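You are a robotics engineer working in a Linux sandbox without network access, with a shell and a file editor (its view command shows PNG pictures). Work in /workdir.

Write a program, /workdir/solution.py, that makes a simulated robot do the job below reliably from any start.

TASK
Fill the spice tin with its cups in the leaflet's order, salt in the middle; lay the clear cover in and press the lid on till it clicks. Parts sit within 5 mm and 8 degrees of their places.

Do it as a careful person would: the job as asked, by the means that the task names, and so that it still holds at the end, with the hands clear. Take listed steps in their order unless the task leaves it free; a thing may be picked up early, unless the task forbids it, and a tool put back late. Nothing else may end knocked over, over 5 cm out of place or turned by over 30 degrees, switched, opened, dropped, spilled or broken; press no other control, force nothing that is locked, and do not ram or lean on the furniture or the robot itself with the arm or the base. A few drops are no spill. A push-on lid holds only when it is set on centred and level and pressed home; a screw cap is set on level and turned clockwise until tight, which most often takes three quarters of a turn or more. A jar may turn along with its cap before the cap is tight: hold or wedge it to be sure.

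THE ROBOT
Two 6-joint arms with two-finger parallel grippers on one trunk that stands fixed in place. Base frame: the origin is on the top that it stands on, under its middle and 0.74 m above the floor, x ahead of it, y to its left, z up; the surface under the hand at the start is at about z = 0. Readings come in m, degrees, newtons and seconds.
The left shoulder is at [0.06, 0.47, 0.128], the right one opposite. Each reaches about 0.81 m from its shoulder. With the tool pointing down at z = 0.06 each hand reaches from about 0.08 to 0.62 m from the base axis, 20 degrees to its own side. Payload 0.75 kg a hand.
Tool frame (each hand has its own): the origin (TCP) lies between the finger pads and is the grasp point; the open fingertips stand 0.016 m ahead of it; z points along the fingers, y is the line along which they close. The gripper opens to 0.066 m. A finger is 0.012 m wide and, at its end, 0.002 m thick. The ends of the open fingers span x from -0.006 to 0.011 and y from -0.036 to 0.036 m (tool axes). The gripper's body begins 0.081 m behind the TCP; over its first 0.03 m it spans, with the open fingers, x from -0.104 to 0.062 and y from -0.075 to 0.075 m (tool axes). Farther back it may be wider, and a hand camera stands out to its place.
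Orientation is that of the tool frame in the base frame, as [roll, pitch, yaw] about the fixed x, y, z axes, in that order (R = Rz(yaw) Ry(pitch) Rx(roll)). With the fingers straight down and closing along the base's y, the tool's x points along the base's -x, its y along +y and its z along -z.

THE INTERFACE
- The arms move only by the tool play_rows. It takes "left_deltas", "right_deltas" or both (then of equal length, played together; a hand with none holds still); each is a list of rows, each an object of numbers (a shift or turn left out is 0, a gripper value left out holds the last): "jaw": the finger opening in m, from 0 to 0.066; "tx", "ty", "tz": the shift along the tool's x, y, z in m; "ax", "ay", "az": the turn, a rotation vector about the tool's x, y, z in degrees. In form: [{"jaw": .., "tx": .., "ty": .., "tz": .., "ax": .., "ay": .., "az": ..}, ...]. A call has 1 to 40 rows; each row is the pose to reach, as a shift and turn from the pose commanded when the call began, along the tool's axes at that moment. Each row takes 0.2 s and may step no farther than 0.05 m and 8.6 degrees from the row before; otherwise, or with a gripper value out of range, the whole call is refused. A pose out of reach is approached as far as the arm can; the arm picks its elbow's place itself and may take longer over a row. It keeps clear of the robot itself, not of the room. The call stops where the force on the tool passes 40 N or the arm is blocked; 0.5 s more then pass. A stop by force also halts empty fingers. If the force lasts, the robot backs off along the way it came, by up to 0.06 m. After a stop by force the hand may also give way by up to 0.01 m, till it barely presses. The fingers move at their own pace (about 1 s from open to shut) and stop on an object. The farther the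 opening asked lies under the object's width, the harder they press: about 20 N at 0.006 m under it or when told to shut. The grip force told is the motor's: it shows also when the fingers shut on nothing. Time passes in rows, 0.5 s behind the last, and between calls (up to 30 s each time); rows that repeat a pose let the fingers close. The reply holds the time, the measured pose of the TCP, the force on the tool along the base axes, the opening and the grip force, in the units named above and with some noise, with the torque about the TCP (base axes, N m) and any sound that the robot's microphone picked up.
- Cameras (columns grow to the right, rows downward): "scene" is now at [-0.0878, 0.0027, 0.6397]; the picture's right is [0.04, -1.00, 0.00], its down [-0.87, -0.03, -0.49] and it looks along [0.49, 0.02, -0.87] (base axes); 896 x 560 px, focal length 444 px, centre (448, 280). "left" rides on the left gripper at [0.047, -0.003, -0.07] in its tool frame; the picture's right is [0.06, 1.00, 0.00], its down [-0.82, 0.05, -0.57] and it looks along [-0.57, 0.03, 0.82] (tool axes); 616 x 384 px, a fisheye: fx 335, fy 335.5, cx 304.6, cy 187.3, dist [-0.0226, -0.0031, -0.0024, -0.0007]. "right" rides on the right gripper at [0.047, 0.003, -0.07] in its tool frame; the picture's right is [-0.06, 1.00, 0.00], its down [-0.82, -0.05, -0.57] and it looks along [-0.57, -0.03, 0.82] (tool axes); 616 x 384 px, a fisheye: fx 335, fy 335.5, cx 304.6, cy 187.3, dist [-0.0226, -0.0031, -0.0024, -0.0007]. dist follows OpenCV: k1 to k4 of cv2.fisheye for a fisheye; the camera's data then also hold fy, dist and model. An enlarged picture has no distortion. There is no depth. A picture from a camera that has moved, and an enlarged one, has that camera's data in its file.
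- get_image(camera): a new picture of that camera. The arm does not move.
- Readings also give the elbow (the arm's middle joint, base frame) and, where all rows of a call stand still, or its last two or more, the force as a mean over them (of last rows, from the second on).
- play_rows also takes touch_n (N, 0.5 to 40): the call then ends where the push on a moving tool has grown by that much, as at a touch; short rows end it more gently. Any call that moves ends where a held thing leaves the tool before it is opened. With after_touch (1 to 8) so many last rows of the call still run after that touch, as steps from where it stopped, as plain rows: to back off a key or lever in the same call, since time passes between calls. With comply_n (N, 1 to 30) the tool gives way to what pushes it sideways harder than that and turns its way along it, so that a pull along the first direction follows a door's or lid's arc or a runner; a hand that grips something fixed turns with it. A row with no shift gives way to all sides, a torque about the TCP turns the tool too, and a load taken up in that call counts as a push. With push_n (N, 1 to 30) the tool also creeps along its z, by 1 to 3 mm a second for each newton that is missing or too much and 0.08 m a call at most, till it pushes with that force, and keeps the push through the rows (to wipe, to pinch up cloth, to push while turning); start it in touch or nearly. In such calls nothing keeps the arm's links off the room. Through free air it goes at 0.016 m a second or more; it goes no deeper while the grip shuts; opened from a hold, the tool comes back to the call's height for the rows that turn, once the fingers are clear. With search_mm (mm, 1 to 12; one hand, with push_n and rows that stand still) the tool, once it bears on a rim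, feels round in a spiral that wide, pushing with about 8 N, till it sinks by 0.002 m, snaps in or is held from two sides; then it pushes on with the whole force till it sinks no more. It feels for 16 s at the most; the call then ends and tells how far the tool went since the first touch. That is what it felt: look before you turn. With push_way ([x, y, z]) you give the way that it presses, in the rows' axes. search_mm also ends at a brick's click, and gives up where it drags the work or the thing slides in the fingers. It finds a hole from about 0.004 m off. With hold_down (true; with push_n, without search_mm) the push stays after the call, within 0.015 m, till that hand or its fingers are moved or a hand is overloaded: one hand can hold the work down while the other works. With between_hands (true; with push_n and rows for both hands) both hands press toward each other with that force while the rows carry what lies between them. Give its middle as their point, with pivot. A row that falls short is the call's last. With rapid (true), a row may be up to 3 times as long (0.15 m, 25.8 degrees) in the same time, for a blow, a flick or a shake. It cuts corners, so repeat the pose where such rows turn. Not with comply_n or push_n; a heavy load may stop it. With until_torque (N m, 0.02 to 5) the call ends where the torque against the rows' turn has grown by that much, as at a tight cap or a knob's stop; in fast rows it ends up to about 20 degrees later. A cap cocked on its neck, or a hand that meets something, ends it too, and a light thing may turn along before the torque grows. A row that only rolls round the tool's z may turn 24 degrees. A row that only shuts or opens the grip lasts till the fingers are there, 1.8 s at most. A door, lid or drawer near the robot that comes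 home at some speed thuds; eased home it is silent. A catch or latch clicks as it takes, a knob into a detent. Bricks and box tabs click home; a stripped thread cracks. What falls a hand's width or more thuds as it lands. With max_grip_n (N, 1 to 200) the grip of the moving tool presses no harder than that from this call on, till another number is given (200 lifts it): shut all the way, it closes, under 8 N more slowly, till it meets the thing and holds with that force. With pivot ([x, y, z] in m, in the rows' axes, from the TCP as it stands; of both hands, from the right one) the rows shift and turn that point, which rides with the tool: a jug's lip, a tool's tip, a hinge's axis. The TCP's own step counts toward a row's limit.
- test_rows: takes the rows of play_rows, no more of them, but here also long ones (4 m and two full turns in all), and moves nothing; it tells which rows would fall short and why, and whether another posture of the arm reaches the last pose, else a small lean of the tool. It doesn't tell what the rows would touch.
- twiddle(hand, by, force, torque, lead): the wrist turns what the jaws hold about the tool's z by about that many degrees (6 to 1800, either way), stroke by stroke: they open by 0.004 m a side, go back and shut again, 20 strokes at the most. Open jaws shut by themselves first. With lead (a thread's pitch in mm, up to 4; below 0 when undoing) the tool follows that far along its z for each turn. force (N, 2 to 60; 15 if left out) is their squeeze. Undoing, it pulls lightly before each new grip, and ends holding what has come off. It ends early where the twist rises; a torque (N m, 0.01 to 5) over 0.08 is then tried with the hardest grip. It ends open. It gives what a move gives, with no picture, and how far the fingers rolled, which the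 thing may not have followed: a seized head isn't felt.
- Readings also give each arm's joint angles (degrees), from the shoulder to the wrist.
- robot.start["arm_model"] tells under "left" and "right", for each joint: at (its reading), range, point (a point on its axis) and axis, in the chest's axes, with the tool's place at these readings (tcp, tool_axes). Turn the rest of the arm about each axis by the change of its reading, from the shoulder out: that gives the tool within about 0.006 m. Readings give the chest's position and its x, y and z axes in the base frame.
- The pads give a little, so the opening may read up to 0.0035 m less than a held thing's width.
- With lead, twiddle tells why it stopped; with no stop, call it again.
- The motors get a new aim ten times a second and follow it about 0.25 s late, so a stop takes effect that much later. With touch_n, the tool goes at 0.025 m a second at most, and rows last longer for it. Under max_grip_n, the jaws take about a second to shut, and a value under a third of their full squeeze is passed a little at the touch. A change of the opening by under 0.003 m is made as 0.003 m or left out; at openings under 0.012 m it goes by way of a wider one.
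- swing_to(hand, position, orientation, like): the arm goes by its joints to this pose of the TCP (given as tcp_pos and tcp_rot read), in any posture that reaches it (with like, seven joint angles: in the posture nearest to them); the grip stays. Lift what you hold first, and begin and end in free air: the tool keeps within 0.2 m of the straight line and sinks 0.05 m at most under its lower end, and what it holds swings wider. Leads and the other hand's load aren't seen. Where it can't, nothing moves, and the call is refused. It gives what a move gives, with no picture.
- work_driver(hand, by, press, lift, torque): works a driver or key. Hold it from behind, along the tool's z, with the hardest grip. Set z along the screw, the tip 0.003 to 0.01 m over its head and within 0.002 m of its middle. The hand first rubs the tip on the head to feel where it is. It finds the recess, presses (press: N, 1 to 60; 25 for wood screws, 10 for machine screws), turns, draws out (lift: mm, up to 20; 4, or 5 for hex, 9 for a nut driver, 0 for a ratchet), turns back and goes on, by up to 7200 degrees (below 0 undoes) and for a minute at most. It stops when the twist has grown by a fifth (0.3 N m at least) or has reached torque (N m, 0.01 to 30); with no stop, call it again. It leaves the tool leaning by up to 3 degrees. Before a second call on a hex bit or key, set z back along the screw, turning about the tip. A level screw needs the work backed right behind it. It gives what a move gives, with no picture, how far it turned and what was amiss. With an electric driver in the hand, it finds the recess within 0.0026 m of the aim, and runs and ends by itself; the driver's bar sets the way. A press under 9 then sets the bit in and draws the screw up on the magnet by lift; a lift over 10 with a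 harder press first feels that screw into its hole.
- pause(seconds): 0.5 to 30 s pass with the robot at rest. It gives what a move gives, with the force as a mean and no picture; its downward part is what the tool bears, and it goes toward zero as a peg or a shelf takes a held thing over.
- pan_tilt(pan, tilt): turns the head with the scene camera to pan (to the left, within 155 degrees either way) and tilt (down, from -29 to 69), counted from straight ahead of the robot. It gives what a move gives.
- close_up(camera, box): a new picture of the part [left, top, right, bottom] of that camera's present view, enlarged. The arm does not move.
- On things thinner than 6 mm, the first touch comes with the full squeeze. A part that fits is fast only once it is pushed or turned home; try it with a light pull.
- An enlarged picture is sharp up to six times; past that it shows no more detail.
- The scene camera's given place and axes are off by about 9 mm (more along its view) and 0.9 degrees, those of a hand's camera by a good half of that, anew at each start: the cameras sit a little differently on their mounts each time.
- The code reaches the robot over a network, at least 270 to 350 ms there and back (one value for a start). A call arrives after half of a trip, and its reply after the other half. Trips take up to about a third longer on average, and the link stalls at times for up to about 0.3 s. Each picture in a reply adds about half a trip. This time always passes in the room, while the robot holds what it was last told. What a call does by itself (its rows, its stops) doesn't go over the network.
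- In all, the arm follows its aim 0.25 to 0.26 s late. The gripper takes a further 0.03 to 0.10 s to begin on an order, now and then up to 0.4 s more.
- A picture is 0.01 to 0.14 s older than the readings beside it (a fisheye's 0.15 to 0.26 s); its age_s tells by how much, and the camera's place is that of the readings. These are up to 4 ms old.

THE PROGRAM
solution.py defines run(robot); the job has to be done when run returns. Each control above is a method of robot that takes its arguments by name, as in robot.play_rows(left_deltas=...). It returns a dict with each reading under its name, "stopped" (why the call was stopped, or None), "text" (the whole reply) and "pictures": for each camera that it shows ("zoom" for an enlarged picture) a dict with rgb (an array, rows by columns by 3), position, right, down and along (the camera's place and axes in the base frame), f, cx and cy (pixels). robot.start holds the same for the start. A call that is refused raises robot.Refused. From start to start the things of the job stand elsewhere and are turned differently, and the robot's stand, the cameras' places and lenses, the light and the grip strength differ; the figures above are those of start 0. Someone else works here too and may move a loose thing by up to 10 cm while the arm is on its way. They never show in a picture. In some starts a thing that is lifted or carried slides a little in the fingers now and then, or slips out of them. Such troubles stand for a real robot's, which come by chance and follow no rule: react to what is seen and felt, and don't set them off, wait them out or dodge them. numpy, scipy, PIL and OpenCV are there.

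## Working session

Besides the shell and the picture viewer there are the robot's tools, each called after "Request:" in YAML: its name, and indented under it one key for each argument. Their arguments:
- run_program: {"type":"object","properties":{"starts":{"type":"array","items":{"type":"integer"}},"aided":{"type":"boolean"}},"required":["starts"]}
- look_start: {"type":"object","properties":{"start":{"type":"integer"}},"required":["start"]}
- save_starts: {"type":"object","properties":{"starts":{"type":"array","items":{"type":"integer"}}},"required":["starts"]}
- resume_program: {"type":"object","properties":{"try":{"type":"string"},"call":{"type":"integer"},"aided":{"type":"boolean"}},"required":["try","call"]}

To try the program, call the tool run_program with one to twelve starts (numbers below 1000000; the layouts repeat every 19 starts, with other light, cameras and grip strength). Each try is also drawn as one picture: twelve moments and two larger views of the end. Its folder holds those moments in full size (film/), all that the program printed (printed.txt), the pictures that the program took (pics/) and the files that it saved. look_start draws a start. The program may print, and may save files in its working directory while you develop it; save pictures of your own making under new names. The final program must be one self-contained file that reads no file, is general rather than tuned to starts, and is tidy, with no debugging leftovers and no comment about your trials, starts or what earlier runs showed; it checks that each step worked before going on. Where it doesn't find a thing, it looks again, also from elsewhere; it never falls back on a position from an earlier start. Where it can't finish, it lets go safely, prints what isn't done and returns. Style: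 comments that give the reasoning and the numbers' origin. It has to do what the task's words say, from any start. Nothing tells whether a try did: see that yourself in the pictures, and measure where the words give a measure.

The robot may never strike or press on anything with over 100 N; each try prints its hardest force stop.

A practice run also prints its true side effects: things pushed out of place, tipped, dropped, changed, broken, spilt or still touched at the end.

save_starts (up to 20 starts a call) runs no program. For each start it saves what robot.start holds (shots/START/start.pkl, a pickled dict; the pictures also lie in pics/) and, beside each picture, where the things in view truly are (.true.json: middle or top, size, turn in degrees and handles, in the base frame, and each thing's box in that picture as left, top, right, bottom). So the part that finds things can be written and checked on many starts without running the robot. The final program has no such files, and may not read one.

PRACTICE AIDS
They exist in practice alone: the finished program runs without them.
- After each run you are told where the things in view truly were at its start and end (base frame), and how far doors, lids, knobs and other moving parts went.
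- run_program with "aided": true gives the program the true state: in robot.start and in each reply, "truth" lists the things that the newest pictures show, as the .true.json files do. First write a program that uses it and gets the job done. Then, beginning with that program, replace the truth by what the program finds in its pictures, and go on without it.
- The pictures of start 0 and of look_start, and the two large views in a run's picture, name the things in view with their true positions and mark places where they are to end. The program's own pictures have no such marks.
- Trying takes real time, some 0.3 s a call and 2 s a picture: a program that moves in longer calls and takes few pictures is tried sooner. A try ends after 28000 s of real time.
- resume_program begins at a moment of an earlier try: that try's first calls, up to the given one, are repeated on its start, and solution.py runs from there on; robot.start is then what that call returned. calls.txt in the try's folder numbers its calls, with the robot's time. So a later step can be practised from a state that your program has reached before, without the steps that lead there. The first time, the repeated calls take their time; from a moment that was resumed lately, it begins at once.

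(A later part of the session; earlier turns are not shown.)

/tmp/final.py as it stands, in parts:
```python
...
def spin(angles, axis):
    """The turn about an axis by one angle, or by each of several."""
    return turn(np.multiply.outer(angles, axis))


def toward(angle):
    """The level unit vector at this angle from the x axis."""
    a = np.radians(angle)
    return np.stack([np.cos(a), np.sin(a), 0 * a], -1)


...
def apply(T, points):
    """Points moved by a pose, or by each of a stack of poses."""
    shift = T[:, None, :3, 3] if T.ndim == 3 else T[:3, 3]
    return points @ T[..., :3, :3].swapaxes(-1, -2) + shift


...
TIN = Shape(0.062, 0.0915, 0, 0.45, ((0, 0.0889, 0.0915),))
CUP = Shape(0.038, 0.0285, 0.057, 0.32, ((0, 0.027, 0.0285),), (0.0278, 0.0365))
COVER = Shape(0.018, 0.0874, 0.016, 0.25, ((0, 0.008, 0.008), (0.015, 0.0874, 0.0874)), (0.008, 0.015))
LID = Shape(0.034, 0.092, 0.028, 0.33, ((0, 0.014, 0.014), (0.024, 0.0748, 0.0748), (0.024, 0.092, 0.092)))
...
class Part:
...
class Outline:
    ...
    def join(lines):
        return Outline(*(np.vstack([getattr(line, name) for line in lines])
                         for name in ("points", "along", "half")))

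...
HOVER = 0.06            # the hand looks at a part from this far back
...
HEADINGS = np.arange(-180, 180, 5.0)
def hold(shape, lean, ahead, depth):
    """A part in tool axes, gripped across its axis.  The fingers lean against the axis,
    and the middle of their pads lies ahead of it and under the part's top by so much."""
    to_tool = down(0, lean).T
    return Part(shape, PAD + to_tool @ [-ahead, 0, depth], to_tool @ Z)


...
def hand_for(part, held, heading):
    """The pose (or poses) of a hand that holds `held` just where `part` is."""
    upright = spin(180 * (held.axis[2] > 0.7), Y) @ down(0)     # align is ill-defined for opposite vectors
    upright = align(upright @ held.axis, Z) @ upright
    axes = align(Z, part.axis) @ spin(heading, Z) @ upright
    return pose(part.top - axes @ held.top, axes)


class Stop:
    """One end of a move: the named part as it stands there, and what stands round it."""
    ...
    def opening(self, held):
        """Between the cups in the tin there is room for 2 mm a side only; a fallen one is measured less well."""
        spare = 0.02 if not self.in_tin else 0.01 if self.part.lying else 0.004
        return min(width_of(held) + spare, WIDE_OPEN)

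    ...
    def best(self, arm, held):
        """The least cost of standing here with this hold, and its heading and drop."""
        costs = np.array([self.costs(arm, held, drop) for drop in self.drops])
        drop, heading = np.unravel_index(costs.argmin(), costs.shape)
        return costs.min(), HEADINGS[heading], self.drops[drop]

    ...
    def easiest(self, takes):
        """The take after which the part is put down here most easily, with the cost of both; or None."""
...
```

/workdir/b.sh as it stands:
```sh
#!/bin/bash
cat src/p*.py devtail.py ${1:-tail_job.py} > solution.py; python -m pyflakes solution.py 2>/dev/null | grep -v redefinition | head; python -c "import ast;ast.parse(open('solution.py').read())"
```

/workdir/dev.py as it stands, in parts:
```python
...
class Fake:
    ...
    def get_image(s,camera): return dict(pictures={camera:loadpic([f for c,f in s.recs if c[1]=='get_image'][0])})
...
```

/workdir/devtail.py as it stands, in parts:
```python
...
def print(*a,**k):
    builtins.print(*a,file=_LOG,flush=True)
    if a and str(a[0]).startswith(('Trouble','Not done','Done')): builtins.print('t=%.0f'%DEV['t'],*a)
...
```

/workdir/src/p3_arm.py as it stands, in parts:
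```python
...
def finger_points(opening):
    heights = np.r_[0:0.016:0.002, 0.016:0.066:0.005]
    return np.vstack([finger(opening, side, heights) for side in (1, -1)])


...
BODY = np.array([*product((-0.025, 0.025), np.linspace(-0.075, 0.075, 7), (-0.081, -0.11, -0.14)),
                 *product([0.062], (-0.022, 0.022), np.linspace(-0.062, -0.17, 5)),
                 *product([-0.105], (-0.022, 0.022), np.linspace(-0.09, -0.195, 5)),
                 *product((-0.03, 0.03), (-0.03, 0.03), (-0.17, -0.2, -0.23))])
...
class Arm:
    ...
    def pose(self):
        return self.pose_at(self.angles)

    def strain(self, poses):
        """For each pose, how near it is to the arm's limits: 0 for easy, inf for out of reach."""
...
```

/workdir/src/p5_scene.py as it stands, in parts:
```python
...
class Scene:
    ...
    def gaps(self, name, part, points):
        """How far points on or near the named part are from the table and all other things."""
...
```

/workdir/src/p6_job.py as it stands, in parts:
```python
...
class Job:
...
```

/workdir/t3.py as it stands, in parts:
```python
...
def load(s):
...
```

View /workdir/pics/m151.png

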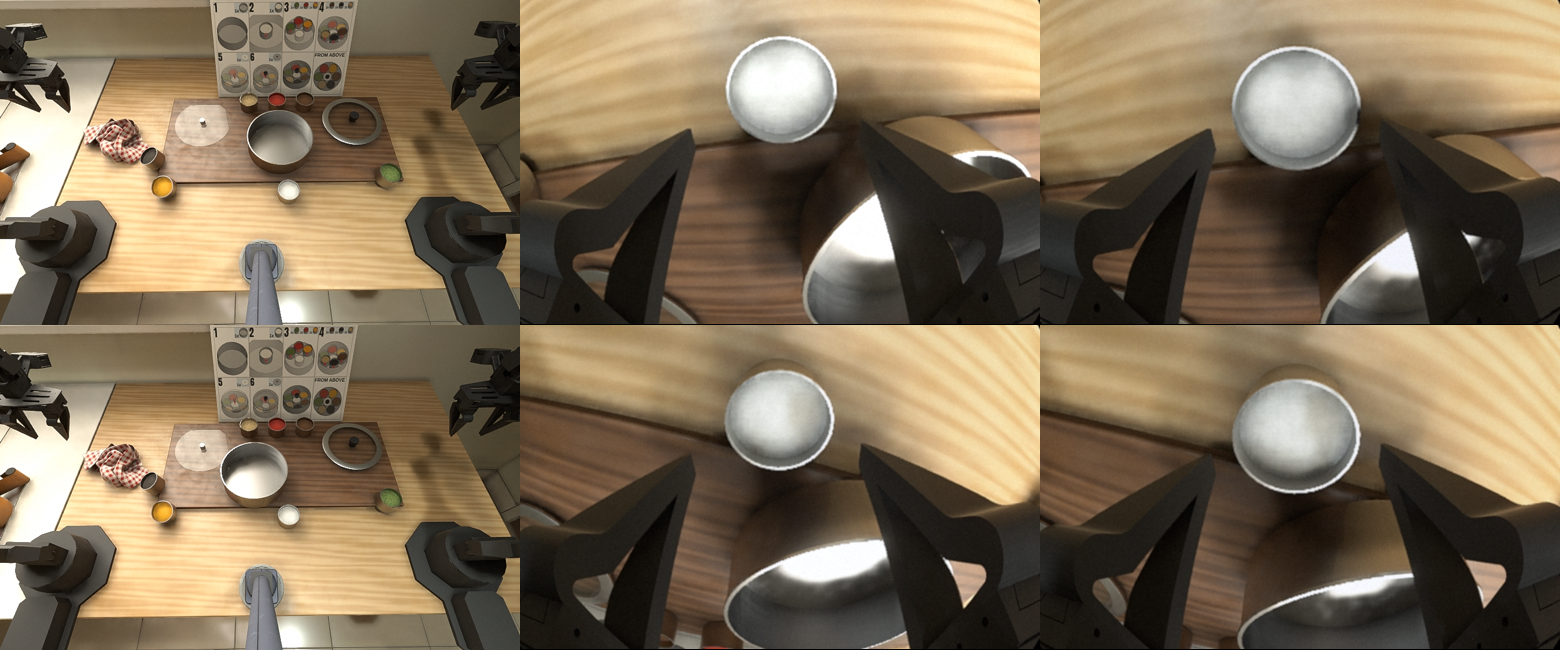

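```bash
cd /workdir; cp solution.py old/final_046.py; cat devtail.py | head -70; cat tail_resume.py; grep -n "" runs/046_start129/calls.txt | awk -F'[: ]' '{print $2,$3,$5}' | awk '$3=="pan_tilt"'
```

```text
# ======== development only
import pickle, time, traceback
np.set_printoptions(precision=4,suppress=True,linewidth=220)
import builtins
_LOG=open('log.txt','w')
def print(*a,**k):
    builtins.print(*a,file=_LOG,flush=True)
    if a and str(a[0]).startswith(('Trouble','Not done','Done')): builtins.print('t=%.0f'%DEV['t'],*a)
DEV=dict(n=0,fits=[],truth={},calls=[],t=0)
class Proxy:
    def __init__(s,robot): s.r=robot; s.start=robot.start; s.Refused=robot.Refused; s.note(robot.start)
    def note(s,rep):
        for t in rep.get('truth') or []: DEV['truth'][t['name']]=t
        for k,p in (rep.get('pictures') or {}).items(): p['tag']='%03d_%s'%(DEV['n']+sum(c[1]=='pan_tilt' for c in DEV['calls']),k)
        DEV['t']=rep.get('t',DEV['t'])
    def __getattr__(s,name):
        f=getattr(s.r,name)
        def g(**kw):
            DEV['n']+=1; rep=f(**kw); s.note(rep)
            DEV['calls'].append((DEV['n'],name,kw,{k:v for k,v in rep.items() if k!='pictures'}))
            if name=='play_rows':
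                extra=[l for l in rep['text'].split('\n') if not l.startswith(('t:','left_','right_','chest','head','left joints','right joints'))]
                if extra: print('   [%d]'%DEV['n'],' / '.join(extra)[:300])
            return rep
        return g
_vi=View.__init__
def _init(s,picture,place): _vi(s,picture,place); s.tag=picture.get('tag')
View.__init__=_init
_fit=fit
def fit(view,outline,pivot,doubt,reach,axes=np.eye(3),**k):
    m,q=_fit(view,outline,pivot,doubt,reach,axes,**k)
    import sys
    fr=sys._getframe(1); who=fr.f_code.co_name+'<'+fr.f_back.f_code.co_name
    if 'search' not in who:
        DEV['fits'].append(dict(tag=view.tag,who=who,place=view.place.copy(),mask=np.packbits(np.isnan(view.image[...,0])),outline=(outline.points,outline.along,outline.half),pivot=pivot,doubt=doubt,reach=reach,axes=axes,motion=m,q=q))
        print('   fit',view.tag,who,'q %.2f'%q,'shift',np.round((apply(m,pivot)-pivot)*1e3,1),'turn',np.round(turn_of(m),1))
    return m,q
_step=Arm.step
def _st(s,T,*a,**k):
    p0=s.pose; _step(s,T,*a,**k); e=(s.pose-T)[:3,3]*1e3; A=spin(s.angles[0],Z)
    print('   step[%d] z %.1f err r,t,z'%(DEV['n'],s.pose[2,3]*1e3),np.round(e@A,1),'rot',np.round(turn_of(s.pose[:3,:3]@T[:3,:3].T)@A,1),'way',s.way[:3],'trim',np.round(s.trim[:3],2),'bend %.0f'%s.angles[2])
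Arm.step=_st
def true_rel():
    T=DEV['truth']
    if 'round spice tin' not in T: return
    c=np.array(T['round spice tin']['centre']); out=['tin %s'%c]
    for n,t in T.items():
        d=np.array(t.get('centre',[9,9,9]))-c
        if norm(d[:2])<0.09 and 'round' not in n and 'board' not in n: out.append('%s r%.0f a%.1f z%.0f t%s'%(n[:4],norm(d[:2])*1e3,heading_of(d),t['centre'][2]*1e3,t.get('tilt')))
    print('   TRUE',' | '.join(out))
def dev_run(f,robot):
    try: f(Proxy(robot))
    except Exception: print(traceback.format_exc()); builtins.print(traceback.format_exc()[-400:])
    finally: pickle.dump(DEV,open("dev.pkl","wb"))

_so=solve_offsets
def solve_offsets(a,tin,s):
    m=_so(a,tin,s); print('CAL',a.side,len(s),'miss %.1f'%(m*1e3),a.offsets.round(1),(a.shift*1e3).round(1),((a.mount-a.given_mount)[:3,3]*1e3).round(1),turn_of(inverse(a.given_mount)@a.mount).round(1)); return m
_ch=Job.check_hold
def _c(s,arm,name):
    v=_ch(s,arm,name); print('   held',name,(arm.held.top*1e3).round(1),'axis',np.degrees(arm.held.axis[:2]).round(1),'op',arm.opening); return v
Job.check_hold=_c
_ct=Scene.check_tin
def _t(s,*a):
    r=_ct(s,*a); names=s.names_in_tin(); true_rel(); print('   TURNED',s.turned); print('   SEEN',' | '.join('%s r%.1f a%.1f z%.1f t%.0f'%(n[:4],norm((s.parts[n].top-s.tin.top)[:2])*1e3,heading_of(s.parts[n].top-s.tin.top),s.parts[n].top[2]*1e3,between(s.parts[n].axis,Z)) for n in names)); return r
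Scene.check_tin=_t
_run=run
def run(robot):
    class R:
        Refused=robot.Refused
        def __getattr__(s,n): return getattr(robot,n)
    r=R(); st=dict(robot.start); pics={}
    rep=robot.pause(seconds=0.5); st.update({k:v for k,v in rep.items() if k!='pictures'})
    for side in ('left','right'): pics.update(robot.get_image(camera=side)['pictures'])
    st['pictures']=pics; r.start=st
    builtins.print([k for k in st if 'model' in k or 'chest' in k])
    dev_run(_run,r)
3 5.2 pan_tilt
257 447.0 pan_tilt
```

```bash
cd /workdir; ./b.sh; echo built
```

```text
built
```

Request:
run_program:
  starts: [151,129]
  aided: true

```text
start 151: the program ran to its end; ended at 849 s after 492 calls; force stops 0; side effects: none; picture: runs/049_start151/film.png
truly, at the start (base frame, m): round spice tin middle [0.32, -0.055, 0.043], turned -90.0 degrees; salt cup middle [0.175, -0.073, 0.019], turned 95.0 degrees; turmeric cup middle [0.19, 0.253, 0.026], turned -100.0 degrees; chilli cup middle [0.477, -0.055, 0.031], turned -90.0 degrees; oregano cup middle [0.215, -0.342, 0.031], turned 135.0 degrees; coriander cup middle [0.477, 0.033, 0.031], turned -90.0 degrees; peppercorn cup middle [0.278, 0.301, 0.026], turned 17.0 degrees; cumin cup middle [0.477, -0.143, 0.031], turned -90.0 degrees; clear cover middle [0.413, 0.177, 0.021], turned -90.0 degrees; spice tin lid middle [0.413, -0.287, 0.029], turned -90.0 degrees; dark wooden board middle [0.365, -0.055, 0.006], turned -90.0 degrees; red napkin middle [0.356, 0.435, 0.021], its own corners [[0.315, 0.456, 0.001], [0.341, 0.335, 0.003], [0.331, 0.495, 0.03], [0.366, 0.523, 0.001]], 20% lying open; spice tin leaflet middle [0.628, -0.072, 0.133], turned -90.0 degrees
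truly, at the end (base frame, m): round spice tin middle [0.32, -0.054, 0.043], turned -90.0 degrees; salt cup middle [0.318, -0.053, 0.035], turned 95.0 degrees; turmeric cup middle [0.371, -0.085, 0.035], turned 11.0 degrees; chilli cup middle [0.371, -0.026, 0.035], turned -107.0 degrees; oregano cup middle [0.319, 0.005, 0.035], turned -45.0 degrees; coriander cup middle [0.269, -0.025, 0.035], turned -77.0 degrees; peppercorn cup middle [0.27, -0.084, 0.035], turned 157.0 degrees; cumin cup middle [0.321, -0.114, 0.035], turned 176.0 degrees; clear cover middle [0.321, -0.054, 0.063], turned -80.0 degrees; spice tin lid middle [0.32, -0.054, 0.084], turned -55.0 degrees; red napkin middle [0.356, 0.435, 0.021], its own corners [[0.315, 0.456, 0.001], [0.341, 0.335, 0.003], [0.331, 0.495, 0.03], [0.366, 0.523, 0.001]], 20% lying open; red tape gun middle [0.159, 0.716, 0.029], turned 10.0 degrees
t=201 Trouble: the right arm was stopped in row 1 (right hand): the held thing left the tool; the commanded pose is now the measured one
t=384 Trouble: the cumin is not where it was
t=517 Trouble: the peppercorn cannot be put in as it is held
t=574 Trouble: the peppercorn cannot be put in as it is held
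t=848 Done: the cups, the cover and the lid are in their places.

start 129: the program ran to its end; ended at 656 s after 391 calls; force stops 0; side effects: none; picture: runs/049_start129/film.png
truly, at the start (base frame, m): round spice tin middle [0.315, -0.06, 0.043], turned -91.0 degrees; salt cup middle [0.21, -0.385, 0.031], turned -7.0 degrees; turmeric cup middle [0.193, 0.265, 0.027], turned -90.0 degrees; chilli cup middle [0.472, -0.061, 0.031], turned -91.0 degrees; oregano cup middle [0.245, -0.215, 0.031], turned -145.0 degrees; coriander cup middle [0.462, 0.025, 0.031], turned 171.0 degrees; peppercorn cup middle [0.228, 0.111, 0.031], turned 24.0 degrees; cumin cup middle [0.472, -0.149, 0.031], turned -91.0 degrees; clear cover middle [0.411, 0.171, 0.021], turned -91.0 degrees; spice tin lid middle [0.406, -0.293, 0.029], turned -91.0 degrees; dark wooden board middle [0.36, -0.06, 0.006], turned -91.0 degrees; red napkin middle [0.356, 0.435, 0.021], its own corners [[0.315, 0.455, 0.001], [0.341, 0.335, 0.003], [0.331, 0.495, 0.03], [0.366, 0.523, 0.001]], 20% lying open; spice tin leaflet middle [0.631, -0.068, 0.133], turned -91.0 degrees
truly, at the end (base frame, m): round spice tin middle [0.313, -0.062, 0.043], turned -89.0 degrees; salt cup middle [0.312, -0.063, 0.035], turned 87.0 degrees; turmeric cup middle [0.365, -0.091, 0.035], turned 21.0 degrees; chilli cup middle [0.362, -0.032, 0.035], turned -118.0 degrees; oregano cup middle [0.311, -0.003, 0.035], turned -88.0 degrees; coriander cup middle [0.262, -0.032, 0.035], turned -114.0 degrees; peppercorn cup middle [0.263, -0.09, 0.035], turned 110.0 degrees; cumin cup middle [0.314, -0.121, 0.035], turned -149.0 degrees; clear cover middle [0.314, -0.062, 0.063],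 turned -66.0 degrees; spice tin lid middle [0.313, -0.062, 0.084], turned -56.0 degrees; red napkin middle [0.356, 0.435, 0.021], its own corners [[0.315, 0.455, 0.001], [0.341, 0.335, 0.003], [0.331, 0.495, 0.03], [0.366, 0.523, 0.001]], 20% lying open; red tape gun middle [0.159, 0.716, 0.029], turned 10.0 degrees
t=133 Trouble: the oregano is not where it was
t=656 Done: the cups, the cover and the lid are in their places.
```

```bash
cd /workdir; grep -n -E "held pepp|Trouble|SEEN|TRUE|TURNED" runs/049_start151/log.txt | sed -n '/cumin is not/,$p' | cut -c1-260 | head -30; grep -l "cannot be put in" runs/*/printed.txt; cat > solution.py <<'E'
def run(robot):
    s=robot.start
    for k in ('t','right_tcp_pos','right_tcp_rot','right_ft_force','right_moment','left_tcp_pos','left_tcp_rot','left_ft_force','left_moment','stopped'): print(k,s.get(k))
    robot.get_image(camera='right'); robot.get_image(camera='left'); robot.get_image(camera='scene')
E
awk '$2>418 && $2<448' runs/046_start129/calls.txt | awk '{printf "%s:%s:%s  ", $1,$2,$4} END {print ""}' | fold -w 200
```

```text
305:Trouble: the cumin is not where it was
372:   TRUE tin [ 0.32  -0.055  0.043] | salt r3 a135.0 z35 t0 | turm r58 a-31.0 z35 t0 | chil r59 a29.6 z35 t0 | oreg r59 a91.0 z35 t0 | cumi r59 a-92.9 z35 t0
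373:   TURNED 0.0
374:   SEEN salt r2.8 a146.5 z54.0 t0 | oreg r60.0 a92.0 z54.0 t0 | chil r58.9 a30.1 z54.0 t0 | turm r59.3 a-30.7 z54.0 t0 | cumi r60.2 a-92.3 z54.0 t0
397:   TRUE tin [ 0.32  -0.055  0.043] | salt r3 a135.0 z35 t0 | turm r58 a-31.0 z35 t0 | chil r59 a29.6 z35 t0 | oreg r59 a91.0 z35 t0 | cumi r59 a-91.9 z35 t0
398:   TURNED -0.002902400656271864
399:   SEEN salt r2.8 a146.7 z54.0 t0 | oreg r60.0 a92.0 z54.0 t0 | chil r58.9 a30.1 z54.0 t0 | turm r59.3 a-30.7 z54.0 t0 | cumi r59.7 a-91.4 z54.0 t0
458:   held peppercorn [2.5 0.  3.1] axis [-32.9  -0.1] op 0.0559
459:Trouble: the peppercorn cannot be put in as it is held
549:   held peppercorn [ 3.4 -0.1  2.6] axis [-32.3  -0.3] op 0.0562
550:Trouble: the peppercorn cannot be put in as it is held
640:   held peppercorn [2.3 0.1 2.8] axis [-33.    0.6] op 0.0562
642:   held peppercorn [2.6 0.1 2.5] axis [-33.1   0.6] op 0.0562
648:   held peppercorn [2.5 0.1 2.8] axis [-33.1   0.6] op 0.0562
675:   TRUE tin [ 0.32  -0.055  0.043] | salt r3 a135.0 z35 t0 | turm r59 a-30.5 z35 t0 | chil r59 a29.6 z35 t0 | oreg r59 a91.0 z35 t0 | pepp r58 a-149.9 z35 t0 | cumi r60 a-87.1 z35 t0
676:   TURNED 0.001180160229777427
677:   SEEN salt r2.8 a146.9 z54.0 t0 | oreg r60.0 a92.0 z54.0 t0 | chil r58.9 a30.2 z54.0 t0 | turm r59.8 a-30.1 z54.0 t0 | cumi r60.8 a-86.5 z54.0 t0 | pepp r59.2 a-149.1 z54.0 t0
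701:   TRUE tin [ 0.32  -0.055  0.043] | salt r3 a135.0 z35 t0 | turm r59 a-30.5 z35 t0 | chil r59 a29.6 z35 t0 | oreg r59 a91.0 z35 t0 | pepp r58 a-149.9 z35 t0 | cumi r60 a-89.0 z35 t0
702:   TURNED 0.001180160229777427
703:   SEEN salt r2.8 a146.9 z54.0 t0 | oreg r60.0 a92.0 z54.0 t0 | chil r58.9 a30.1 z54.0 t0 | turm r59.8 a-30.2 z54.0 t0 | cumi r60.5 a-88.8 z54.0 t0 | pepp r59.1 a-149.1 z54.0 t0
753:   TRUE tin [ 0.32  -0.055  0.043] | salt r3 a135.0 z35 t0 | turm r59 a-30.5 z35 t0 | chil r59 a29.6 z35 t0 | oreg r60 a91.0 z35 t0 | cori r59 a149.5 z35 t0 | pepp r58 a-149.9 z35 t0 | cumi r60 a-89.0 z35 t0
754:   TURNED -0.00126562939308422
755:   SEEN salt r2.5 a147.1 z54.0 t0 | oreg r60.0 a92.0 z54.0 t0 | chil r58.9 a30.1 z54.0 t0 | turm r59.8 a-30.2 z54.0 t0 | cumi r60.5 a-88.8 z54.0 t0 | pepp r59.1 a-149.2 z54.0 t0 | cori r60.0 a151.0 z54.0 t0
runs/033_start82/printed.txt
runs/049_start151/printed.txt
241:423.6:play_rows  242:423.9:get_image  243:425.8:play_rows  244:426.1:get_image  245:428.0:play_rows  246:429.1:play_rows  247:430.1:play_rows  248:431.1:play_rows  249:432.3:play_rows  250:433.3:p
lay_rows  251:434.4:play_rows  252:435.5:swing_to  253:437.1:play_rows  254:438.4:play_rows  255:444.6:play_rows  256:445.7:swing_to  257:447.0:pan_tilt  258:447.4:get_image  
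```

Request:
resume_program:
  try: "047_start151"
  call: 45

```text
start 151: the program ran to its end; ended at 97 s after 3 calls; force stops 0; side effects: st tin is still touched; picture: runs/050_start151/film.png
truly, at the start (base frame, m): round spice tin middle [0.32, -0.055, 0.043], turned -90.0 degrees; salt cup middle [0.175, -0.073, 0.019], turned 95.0 degrees; turmeric cup middle [0.19, 0.253, 0.026], turned -100.0 degrees; chilli cup middle [0.477, -0.055, 0.031], turned -90.0 degrees; oregano cup middle [0.215, -0.342, 0.031], turned 135.0 degrees; coriander cup middle [0.477, 0.033, 0.031], turned -90.0 degrees; peppercorn cup middle [0.278, 0.301, 0.026], turned 17.0 degrees; cumin cup middle [0.477, -0.143, 0.031], turned -90.0 degrees; clear cover middle [0.413, 0.177, 0.021], turned -90.0 degrees; spice tin lid middle [0.413, -0.287, 0.029], turned -90.0 degrees; dark wooden board middle [0.365, -0.055, 0.006], turned -90.0 degrees; red napkin middle [0.356, 0.435, 0.021], its own corners [[0.315, 0.456, 0.001], [0.341, 0.335, 0.003], [0.331, 0.495, 0.03], [0.366, 0.523, 0.001]], 20% lying open; spice tin leaflet middle [0.628, -0.072, 0.133], turned -90.0 degrees
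truly, at the end (base frame, m): round spice tin middle [0.294, 0.016, 0.043], turned -90.0 degrees; salt cup middle [0.175, -0.073, 0.019], turned 95.0 degrees; turmeric cup middle [0.19, 0.253, 0.026], turned -99.0 degrees; chilli cup middle [0.477, -0.055, 0.031], turned -90.0 degrees; oregano cup middle [0.215, -0.342, 0.031], turned 135.0 degrees; coriander cup middle [0.477, 0.033, 0.031], turned -90.0 degrees; peppercorn cup middle [0.278, 0.301, 0.026], turned 17.0 degrees; cumin cup middle [0.477, -0.143, 0.031], turned -90.0 degrees; clear cover middle [0.413, 0.177, 0.021], turned -90.0 degrees; spice tin lid middle [0.413, -0.287, 0.029], turned -90.0 degrees; dark wooden board middle [0.365, -0.055, 0.006], turned -90.0 degrees; red napkin middle [0.356, 0.435, 0.021], its own corners [[0.315, 0.456, 0.001], [0.341, 0.335, 0.003], [0.331, 0.495, 0.03], [0.366, 0.523, 0.001]], 20% lying open; red tape gun middle [0.159, 0.716, 0.029], turned 10.0 degrees; spice tin leaflet middle [0.628, -0.072, 0.133], turned -90.0 degrees
t 95.8
right_tcp_pos [0.1765, -0.0686, 0.0413]
right_tcp_rot [177.5, -10.2, 176.5]
right_ft_force [-2.5, -5.2, 11.9]
right_moment [0.76, -0.46, -0.04]
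left_tcp_pos [0.3116, 0.4646, 0.2119]
left_tcp_rot [-176.7, 3.2, 179.3]
left_ft_force [-0.2, -0.2, -0.5]
left_moment [0.0, 0.04, -0.03]
stopped None
```

Request:
resume_program:
  try: "046_start129"
  call: 250

```text
start 129: the program ran to its end; ended at 435 s after 3 calls; force stops 0; side effects: none; picture: runs/051_start129/film.png
truly, at the start (base frame, m): round spice tin middle [0.315, -0.06, 0.043], turned -91.0 degrees; salt cup middle [0.21, -0.385, 0.031], turned -7.0 degrees; turmeric cup middle [0.193, 0.265, 0.027], turned -90.0 degrees; chilli cup middle [0.472, -0.061, 0.031], turned -91.0 degrees; oregano cup middle [0.245, -0.215, 0.031], turned -145.0 degrees; coriander cup middle [0.462, 0.025, 0.031], turned 171.0 degrees; peppercorn cup middle [0.228, 0.111, 0.031], turned 24.0 degrees; cumin cup middle [0.472, -0.149, 0.031], turned -91.0 degrees; clear cover middle [0.411, 0.171, 0.021], turned -91.0 degrees; spice tin lid middle [0.406, -0.293, 0.029], turned -91.0 degrees; dark wooden board middle [0.36, -0.06, 0.006], turned -91.0 degrees; red napkin middle [0.356, 0.435, 0.021], its own corners [[0.315, 0.455, 0.001], [0.341, 0.335, 0.003], [0.331, 0.495, 0.03], [0.366, 0.523, 0.001]], 20% lying open; spice tin leaflet middle [0.631, -0.068, 0.133], turned -91.0 degrees
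truly, at the end (base frame, m): round spice tin middle [0.316, -0.06, 0.043], turned -90.0 degrees; salt cup middle [0.314, -0.06, 0.035], turned 87.0 degrees; turmeric cup middle [0.366, -0.09, 0.035], turned 20.0 degrees; chilli cup middle [0.365, -0.03, 0.035], turned -120.0 degrees; oregano cup middle [0.314, 0.0, 0.035], turned -65.0 degrees; coriander cup middle [0.462, 0.025, 0.031], turned 171.0 degrees; peppercorn cup middle [0.263, -0.09, 0.035], turned 104.0 degrees; cumin cup middle [0.314, -0.12, 0.035], turned -152.0 degrees; clear cover middle [0.411, 0.171, 0.021], turned -91.0 degrees; spice tin lid middle [0.406, -0.293, 0.029], turned -91.0 degrees; dark wooden board middle [0.36, -0.06, 0.006], turned -91.0 degrees; spice tin leaflet middle [0.631, -0.068, 0.133], turned -91.0 degrees; red napkin middle [0.356, 0.435, 0.021], its own corners [[0.315, 0.455, 0.001], [0.341, 0.335, 0.003], [0.331, 0.495, 0.03], [0.366, 0.523, 0.001]], 20% lying open; red tape gun middle [0.159, 0.716, 0.029], turned 10.0 degrees
t 433.3
right_tcp_pos [0.463, 0.0257, 0.0548]
right_tcp_rot [179.6, 26.2, -106.3]
right_ft_force [1.5, 1.0, 2.2]
right_moment [-0.02, 0.09, 0.03]
left_tcp_pos [0.2984, 0.4807, 0.2084]
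left_tcp_rot [178.5, 0.1, -179.4]
left_ft_force [-0.2, 0.0, 0.3]
left_moment [0.0, 0.01, -0.01]
stopped None
```

```bash
cd /workdir; cat runs/033_start82/printed.txt | cut -c1-200; sed -n '436,460p' runs/049_start151/log.txt | cut -c1-170; sed -n '630,650p' runs/049_start151/log.txt | cut -c1-170
```

```text
Trouble: the right arm was stopped in row 4 (right hand): the held thing left the tool; the commanded pose is now the measured one
Trouble: the oregano cannot be put in as it is held
Trouble: the right arm was stopped in row 8 (right hand): the held thing left the tool; the commanded pose is now the measured one
Done: the cups, the cover and the lid are in their places.
   fit 280_zoom fit_part<fallen q 0.22 shift [-0.7  0.9 -6.4] turn [  7.8 -16.7   0. ]
   fit 280_zoom fit_part<fallen q 0.24 shift [ 0.2  0.6 -3.9] turn [-0.3 -0.2  0. ]
   fit 280_zoom fit_part<fallen q 0.33 shift [ 19.2   8.7 -21.1] turn [  0.8  -0.3 -11. ]
   fit 280_zoom fit_part<fallen q 0.31 shift [ 0.5 -0.3  0. ] turn [ 0.3 -0.1 -1.3]
   fit 280_zoom fit_part<fallen q 0.26 shift [ 11.6   6.6 -22.5] turn [ 15.1 -11.3   6.7]
   fit 280_zoom fit_part<fallen q 0.33 shift [  8.7   6.1 -12. ] turn [ 2.1 -1.4  3.3]
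   fit 280_zoom fit_part<fallen q 0.22 shift [0.5 2.1 1.2] turn [-4.6  0.9 -2.6]
   fit 280_zoom fit_part<fallen q 0.27 shift [ 1.   0.8 -1.4] turn [-0.4 -0.5  0. ]
   fit 280_zoom fit_part<fallen q 0.33 shift [ 1.3 -3.2  3.8] turn [  0.8  -0.3 -11.1]
   fit 280_zoom fit_part<fallen q 0.31 shift [ 0.5 -0.3  0.1] turn [ 0.3 -0.2 -1.3]
   fit 280_zoom fit_part<fallen q 0.20 shift [-3.9  0.1 -0.8] turn [-11.   -6.3 -10. ]
   fit 280_zoom fit_part<fallen q 0.17 shift [-1.2 -0.9  1.5] turn [-0.  -0.2  0. ]
   fit 280_zoom fit_part<fallen q 0.21 shift [  6.8   6.9 -12.6] turn [-9.4 -2.1 -5.5]
   fit 280_zoom fit_part<fallen q 0.20 shift [ 0.7  1.  -0.3] turn [-0.8  0.7  0. ]
   fit 284_left fit_part<sight q 0.54 shift [-3.1 -5.7 -0.1] turn [-1.5 -0.5  0. ]
   step[282] z 83.8 err r,t,z [1.2 0.1 1.1] rot [ 0.1 -0.2 -0.1] way [ 1. -1.  1.] trim [ 0.03 -0.03  0.11] bend 118
   fit 286_left fit_part<sight q 0.56 shift [-0.4  0.3  0.9] turn [ 0.9 -0.2  0. ]
   step[284] z 60.7 err r,t,z [ 1.1 -0.1  0.6] rot [-0.2 -0.4 -0.1] way [ 1. -1.  1.] trim [-0.03 -0.15  0.1 ] bend 121
   step[285] z 52.8 err r,t,z [ 0.9  0.2 -0.5] rot [0.  0.1 0.2] way [ 1. -1.  1.] trim [-0.05  0.03  0.24] bend 121
   step[286] z 49.3 err r,t,z [-0.  -0.3 -0.8] rot [0.  0.1 0.2] way [ 1. -1.  1.] trim [-0.02  0.14  0.24] bend 122
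   step[288] z 73.4 err r,t,z [ 0.4  0.3 -0.4] rot [-0.   0.   0.1] way [ 0.  1. -1.] trim [-0.05  0.1   0.05] bend 120
   fit 292_left check_hold<_c q 0.57 shift [-0.4  0.4  0.5] turn [ 0.3 -0.8 -2.7]
   held peppercorn [2.5 0.  3.1] axis [-32.9  -0.1] op 0.0559
Trouble: the peppercorn cannot be put in as it is held
   step[291] z 149.0 err r,t,z [-0.2 -0.1 -0.4] rot [ 0.  -0.   0.1] way [-0.  1. -1.] trim [ 0.    0.01 -0.04] bend 105
   fit 352_zoom fit_part<fallen q 0.22 shift [ 2.9 -3.6  0.4] turn [3.1 7.5 5.7]
   fit 352_zoom fit_part<fallen q 0.26 shift [ 0.2  0.2 -0.3] turn [ 0.  -0.1  0. ]
   fit 356_left fit_part<sight q 0.49 shift [-2.7 -4.9 -0.7] turn [-1.  -0.9  0. ]
   step[352] z 83.1 err r,t,z [ 1.  -0.1  2. ] rot [-0.1 -0.  -0.3] way [-0. -1.  1.] trim [ 0.01 -0.05  0.22] bend 106
   fit 358_left fit_part<sight q 0.47 shift [-0.2  0.   0. ] turn [0.3 0.1 0. ]
   step[354] z 58.1 err r,t,z [ 1.2  0.7 -0.3] rot [ 0.2 -0.4  0.2] way [ 1. -1.  1.] trim [-0.02 -0.06  0.21] bend 110
   step[355] z 51.7 err r,t,z [ 0.2 -0.4  0.6] rot [ 0.2 -0.3  0.1] way [ 1. -1.  1.] trim [ 0.08 -0.18  0.16] bend 111
   step[356] z 47.8 err r,t,z [-0.6 -0.6 -0.3] rot [ 0.  -0.1  0.1] way [ 1. -1.  1.] trim [ 0.15 -0.24  0.05] bend 112
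   step[358] z 71.5 err r,t,z [ 0.4 -0.5 -0.4] rot [-0.2  0.2 -0. ] way [ 0.  1. -1.] trim [-0.03  0.13  0.1 ] bend 110
   fit 364_left check_hold<_c q 0.55 shift [-0.6  0.5  0.8] turn [ 0.  -1.3 -2.6]
   held peppercorn [2.3 0.1 2.8] axis [-33.    0.6] op 0.0562
   fit 368_left check_hold<_c q 0.54 shift [0.4 0.3 0.1] turn [ 0.1 -0.2  0.7]
   held peppercorn [2.6 0.1 2.5] axis [-33.1   0.6] op 0.0562
   fit 368_left sight_place<lower q 0.70 shift [0.7 0.8 1. ] turn [0.2 0.4 0.5]
   step[364] z 112.9 err r,t,z [ 0.5  1.7 -2.2] rot [0.4 0.1 0.2] way [-1.  1.  1.] trim [-0.04  0.12  0.07] bend 28
   step[365] z 105.7 err r,t,z [-0.  -1.  -0.7] rot [ 0.3  0.1 -0. ] way [-1.  1.  1.] trim [0.08 0.19 0.21] bend 30
   step[366] z 102.7 err r,t,z [-0.7 -0.4 -0.9] rot [-0.  -0.3 -0.4] way [1. 1. 1.] trim [ 0.02  0.07 -0.14] bend 31
   fit 372_left check_hold<_c q 0.46 shift [-0.2 -0.1 -0.2] turn [ 0.   0.  -0.2]
   held peppercorn [2.5 0.1 2.8] axis [-33.1   0.6] op 0.0562
   fit 372_left sight_place<lower q 0.67 shift [1.1 1.4 1.5] turn [0.2 0.6 0.3]
   step[368] z 103.3 err r,t,z [-1.8 -0.3 -0.9] rot [-0.   0.3  0. ] way [1. 1. 1.] trim [ 0.04 -0.15 -0.66] bend 31
```

```bash
cd /workdir; cp old/final_046.py solution.py; grep -E "^CAL" runs/049_start151/log.txt; cat > t49.py <<'E'
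import pickle, numpy as np, types
exec(open('old/final_046.py').read())
np.set_printoptions(precision=2,suppress=True,linewidth=200)
st=pickle.load(open('shots/18/start.pkl','rb'))
class R: start=st
job=Job(R); sc=job.scene
import re
for l in open('runs/049_start151/log.txt'):
    if l.startswith('CAL'):
        a=[x for x in job.arms if x.side==l.split()[1]][0]; v=[np.array(list(map(float,m.split()))) for m in re.findall(r'\[([^\]]*)\]',l)]
        a.offsets,a.shift=v[0],v[1]/1e3
sc.board=pose([0.365,-0.055,0]); sc.parts['tin']=Part(TIN,np.array([0.32,-0.055,0.074]),Z)
job.order=dict(salt=None,oregano=90,chilli=30,turmeric=-30,cumin=-90,peppercorn=-150,coriander=150)
for n,(r,a) in dict(salt=(2.8,146.7),oregano=(60,92),chilli=(58.9,30.1),turmeric=(59.3,-30.7),cumin=(59.7,-91.4)).items():
    sc.parts[n]=Part(CUP,np.array([0.32,-0.055,0.054])+r/1e3*toward(a),Z)
sc.parts['coriander']=Part(CUP,np.array([0.477,0.033,0.05]),Z); sc.parts['cover']=Part(COVER,np.array([0.413,0.177,0.03]),Z); sc.parts['lid']=Part(LID,np.array([0.413,-0.287,0.046]),Z)
ax=spin(-14,X)@Z; sc.parts['peppercorn']=Part(CUP,np.array([0.278,0.301,0.026])+0.019*ax,ax)
goal=job.goal('peppercorn'); L=job.arms[0]
for arm in job.arms:
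  for lean in range(10,40,5):
    print(arm.side,lean,[ '%.1f/%d/%d'%(c,h,d*1e3) for ah,de in ((0,0.015),(0,0.01),(0,0.0065),(0.003,0.0055)) for c,h,d in [goal.best(arm,hold(CUP,lean,ah,de))]])
for top,axis in (([2.5,0,3.1],[-32.9,-0.1]),([3.4,-0.1,2.6],[-32.3,-0.3]),([2.3,0.1,2.8],[-33,0.6])):
    a=np.radians(axis); held=Part(CUP,np.array(top)/1e3,np.r_[a,-np.sqrt(1-a@a)]); print(goal.best(L,held), np.degrees(np.arcsin(a)))
    P=hand_for(goal.part,held,HEADINGS); ok=np.isfinite(L.strain(P)); print(' strain ok',HEADINGS[ok],'above',HEADINGS[np.isfinite(L.strain(hand_for(goal.above,held,HEADINGS)))],'hover',HEADINGS[np.isfinite(L.strain(P@pose(-HOVER*Z)))])
    for d in goal.drops: print('  gaps',d,goal.gaps(apply(pose(d*Z)@P[ok],finger_points(goal.opening(held))))*1e3,'body',(goal.gaps(apply(pose(d*Z)@P[ok],BODY))-0.008)*1e3)
for lean in (30,35): h=hold(CUP,lean,0,0.01); print(h.top*1e3,np.degrees(h.axis))
takes=Stop(sc,'peppercorn',sc.parts['peppercorn']).takes(job.arms); t=goal.easiest(takes); print(t.cost,t.arm.side,t.held.top*1e3,np.degrees(t.held.axis))
E
python t49.py
```

```text
CAL left 5 miss 0.4 [ 0.1 -0.4  0.1  3.6  2.7 -1.2] [ 5.6 -5.8  1.2] [-0.8 -1.7 -1.7] [-0.5 -0.4 -0.5]
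CAL right 6 miss 0.3 [-0.2 -0.1 -0.2 -1.1  1.3  0.8] [ 7.8  4.  -0.3] [13.2  1.2 -9.1] [-0.4  0.   0.2]
left 10 ['inf/-180/0', 'inf/-180/0', 'inf/-180/0', 'inf/-180/0']
left 15 ['inf/-180/0', 'inf/-180/0', 'inf/-180/0', 'inf/-180/0']
left 20 ['inf/-180/0', 'inf/-180/0', 'inf/-180/0', 'inf/-180/0']
left 25 ['inf/-180/0', 'inf/-180/0', 'inf/-180/0', '7.6/-140/8']
left 30 ['inf/-180/0', 'inf/-180/0', '8.6/-145/8', '7.1/-140/8']
left 35 ['inf/-180/0', 'inf/-180/0', 'inf/-180/0', '6.1/-145/8']
right 10 ['4.5/-160/8', '2.3/-160/8', '1.7/-160/4', '1.6/-155/4']
right 15 ['3.0/-165/8', '2.3/-165/4', '1.7/-165/0', '1.7/-160/4']
right 20 ['3.7/-165/8', '2.2/-165/8', '1.5/-165/4', '1.6/-160/4']
right 25 ['2.6/-170/8', '2.0/-170/4', '1.3/-170/0', '1.2/-165/0']
right 30 ['3.4/-175/4', '2.1/-170/4', '1.7/-170/0', '1.3/-165/0']
right 35 ['2.9/-175/8', '2.1/-175/4', '1.5/-175/0', '1.5/-170/0']
(np.float64(8.080556245469005), np.float64(-145.0), 0.008) [-35.04  -0.1 ]
 strain ok [-155. -150. -145. -140. -135. -130. -125. -120. -115. -110. -105. -100.  -95.  -90.  -85.  -80.  -75.  -70.  -65.  -60.  -55.] above [-145. -140. -135. -130. -125. -120. -115. -110. -105. -100.  -95.  -90.  -85.  -80.  -75.  -70.  -65.  -60.  -55.  -50.  -45.] hover [-150. -145. -140. -135. -130. -125. -120. -115. -110. -105. -100.  -95.  -90.  -85.  -80.  -75.  -70.  -65.  -60.]
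  gaps 0 [ -2.37  -3.28  -4.53  -5.51  -5.91  -5.91  -5.91  -4.93  -3.68  -5.31  -6.77  -7.32  -8.31  -9.22 -10.03 -11.91 -12.67 -13.09 -14.22 -15.15 -15.89] body [11.09 11.22 11.17 11.17 11.14 11.17 11.17 11.09 11.09  7.06  1.88 -3.23 -8.23 -8.83 -8.83 -8.83 -8.83 -8.83 -8.91 -8.91 -8.91]
  gaps 0.004 [ -0.53  -1.65  -2.28  -3.29  -4.06  -4.67  -4.67  -4.42  -3.3   -4.81  -6.15  -7.32  -8.05  -8.76  -9.35 -10.27 -11.77 -12.12 -12.16 -12.92 -13.48] body [15.09 15.21 15.17 15.17 15.13 15.16 15.17 15.09 12.55  7.39  2.37 -2.27 -4.83 -4.83 -4.83 -4.83 -4.83 -4.83 -4.91 -4.91 -4.91]
  gaps 0.008 [  2.29   0.71  -0.67  -1.17  -2.05  -2.7   -3.39  -3.42  -3.3   -4.62  -5.91  -6.76  -7.66  -8.03  -8.54  -8.87 -10.09 -11.22 -11.57 -11.57 -11.57] body [19.09 19.21 19.17 19.17 19.13 19.15 19.17 18.55 13.53  8.68  4.21  0.61 -0.83 -0.83 -0.83 -0.83 -0.83 -0.83 -0.91 -0.91 -0.91]
(np.float64(6.805613850990731), np.float64(-145.0), 0.008) [-34.31  -0.3 ]
 strain ok [-155. -150. -145. -140. -135. -130. -125. -120. -115. -110. -105. -100.  -95.  -90.  -85.  -80.  -75.  -70.  -65.  -60.  -55.  -50.] above [-145. -140. -135. -130. -125. -120. -115. -110. -105. -100.  -95.  -90.  -85.  -80.  -75.  -70.  -65.  -60.  -55.  -50.  -45.] hover [-150. -145. -140. -135. -130. -125. -120. -115. -110. -105. -100.  -95.  -90.  -85.  -80.  -75.  -70.  -65.  -60.  -55.]
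  gaps 0 [ -1.47  -3.07  -4.47  -5.    -5.86  -5.86  -5.86  -5.31  -4.22  -5.8   -6.92  -7.71  -8.65  -9.41 -10.   -11.75 -12.16 -12.88 -13.96 -14.84 -15.53 -15.66] body [12.2  12.35 12.43 12.23 12.2  12.21 12.33 12.21 12.2   7.97  2.8  -2.28 -7.16 -7.57 -7.57 -7.57 -7.57 -7.57 -7.8  -7.8  -7.8  -7.8 ]
  gaps 0.004 [  0.17  -0.86  -1.86  -3.26  -3.68  -4.65  -4.65  -4.65  -3.85  -5.31  -6.59  -7.71  -8.32  -9.04  -9.59 -10.17 -11.62 -11.66 -11.96 -12.66 -13.18 -13.51] body [16.2  16.33 16.42 16.23 16.2  16.21 16.31 16.21 13.66  8.57  3.67 -0.78 -3.51 -3.57 -3.57 -3.57 -3.57 -3.57 -3.8  -3.8  -3.8  -3.8 ]
  gaps 0.008 [  2.8    1.07  -0.04  -0.65  -2.05  -2.42  -3.3   -3.44  -3.85  -5.12  -6.14  -7.16  -7.89  -8.33  -8.78  -9.06  -9.99 -11.06 -11.16 -11.16 -11.16 -11.16] body [20.2  20.31 20.39 20.23 20.2  20.21 20.29 19.77 14.81 10.06  5.7   2.18  0.47  0.43  0.43  0.43  0.43  0.43  0.2   0.2   0.2   0.2 ]
(np.float64(7.800296821816558), np.float64(-145.0), 0.008) [-35.17   0.6 ]
 strain ok [-155. -150. -145. -140. -135. -130. -125. -120. -115. -110. -105. -100.  -95.  -90.  -85.  -80.  -75.  -70.  -65.  -60.  -55.] above [-145. -140. -135. -130. -125. -120. -115. -110. -105. -100.  -95.  -90.  -85.  -80.  -75.  -70.  -65.  -60.  -55.  -50.  -45.] hover [-150. -145. -140. -135. -130. -125. -120. -115. -110. -105. -100.  -95.  -90.  -85.  -80.  -75.  -70.  -65.  -60.]
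  gaps 0 [ -2.46  -3.35  -4.45  -5.53  -5.83  -5.84  -5.83  -4.84  -3.95  -5.58  -7.04  -7.94  -8.52  -9.7  -10.3  -12.17 -13.61 -13.61 -14.4  -15.33 -16.06] body [10.64 10.37 10.35 10.35 10.35 10.35 10.35 10.35 10.81  6.54  1.36 -3.74 -8.73 -9.65 -9.65 -9.65 -9.65 -9.65 -9.65 -9.65 -9.65]
  gaps 0.004 [ -0.45  -1.72  -2.35  -3.21  -4.11  -4.6   -4.6   -4.39  -3.94  -5.03  -6.37  -7.53  -8.52  -8.94  -9.61 -10.48 -11.98 -13.03 -13.03 -13.04 -13.6 ] body [14.59 14.37 14.35 14.35 14.35 14.35 14.35 14.35 11.91  6.73  1.65 -3.13 -5.65 -5.65 -5.65 -5.65 -5.65 -5.65 -5.65 -5.65 -5.65]
  gaps 0.008 [  2.33   0.79  -0.6   -1.25  -1.98  -2.77  -3.36  -3.36  -3.52  -4.88  -6.11  -6.93  -7.83  -8.55  -8.82  -9.03 -10.24 -11.36 -12.29 -12.46 -12.46] body [18.55 18.36 18.35 18.35 18.35 18.35 18.35 17.83 12.77  7.87  3.31 -0.35 -1.65 -1.65 -1.65 -1.65 -1.65 -1.65 -1.65 -1.65 -1.65]
[-1.5   0.    2.34] [-28.65   0.   -49.62]
[-2.24  0.    2.81] [-32.86   0.   -46.93]
8.468981311795162 left [2.8  0.   4.77] [-32.86   0.   -46.93]
```

```bash
cd /workdir; python - <<'E'
import json,glob
j=json.load(open(glob.glob('shots/18/pics/*scene.true.json')[0])); print(type(j)); print([t for t in (j if isinstance(j,list) else list(j.values())[0]) if 'pepp' in t['name']])
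E
cat > t50.py <<'E'
import pickle, json, glob, sys, numpy as np
exec(''.join(open(f).read() for f in sorted(glob.glob('src/p*.py'))))
rng=np.random.default_rng(int(sys.argv[1]))
for s in range(19):
    st=pickle.load(open(f'shots/{s}/start.pkl','rb'))
    class R: start=st
    job=Job(R); sc=job.scene; T={}
    for f in glob.glob(f'shots/{s}/pics/*.true.json'):
        j=json.load(open(f))
        for t in (j if isinstance(j,list) else list(j.values())[0]): T[t['name']]=t
    for a in job.arms: a.offsets=rng.normal(size=6)*[0.2,0.3,0.2,2.5,2,2]; a.shift=rng.normal(size=3)*[0.006,0.006,0.001]
    c=lambda n: np.array(T[n]['centre'])
    ch=c('spice tin lid')
    b=c('dark wooden board') if 'dark wooden board' in T else c('round spice tin')+[0.045,0,0]
    sc.board=pose([b[0],b[1],0]); sc.parts['tin']=Part(TIN,np.r_[c('round spice tin')[:2],0.074],Z)
    job.order=dict(salt=None,oregano=90,chilli=30,turmeric=-30,cumin=-90,peppercorn=-150,coriander=150)
    for n in job.order:
        if n+' cup' in T: sc.parts[n]=Part(CUP,c(n+' cup')+0.019*Z,Z)
    if 'clear cover' in T: sc.parts['cover']=Part(COVER,c('clear cover')+0.009*Z,Z)
    sc.parts['lid']=Part(LID,ch+0.017*Z,Z)
    out=[]
    for n in [*job.order,'cover','lid']:
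        goal=job.goal(n)
        if n in sc.parts:
            t=goal.easiest(Stop(sc,n,sc.parts[n]).takes(job.arms))
            out.append('%s %s'%(n[:3],'none' if t is None else '%s%.1f(%.1f)'%(t.arm.side[0],t.cost,goal.best(t.arm,t.held)[0])))
        sc.parts[n]=goal.part
        if n=='cover': del sc.parts[n]
    print(s,' '.join(out),flush=True)
E
time python t50.py 0
```

```text
<class 'dict'>Traceback (most recent call last):
  File "<stdin>", line 2, in <module>
TypeError: 'float' object is not iterable
Traceback (most recent call last):
  File "/workdir/t50.py", line 10, in <module>
    for t in (j if isinstance(j,list) else list(j.values())[0]): T[t['name']]=t
              ^^^^^^^^^^^^^^^^^^^^^^^^^^^^^^^^^^^^^^^^^^^^^^^^
TypeError: 'float' object is not iterable

real	0m0.651s
user	0m0.717s
sys	0m0.088s
```

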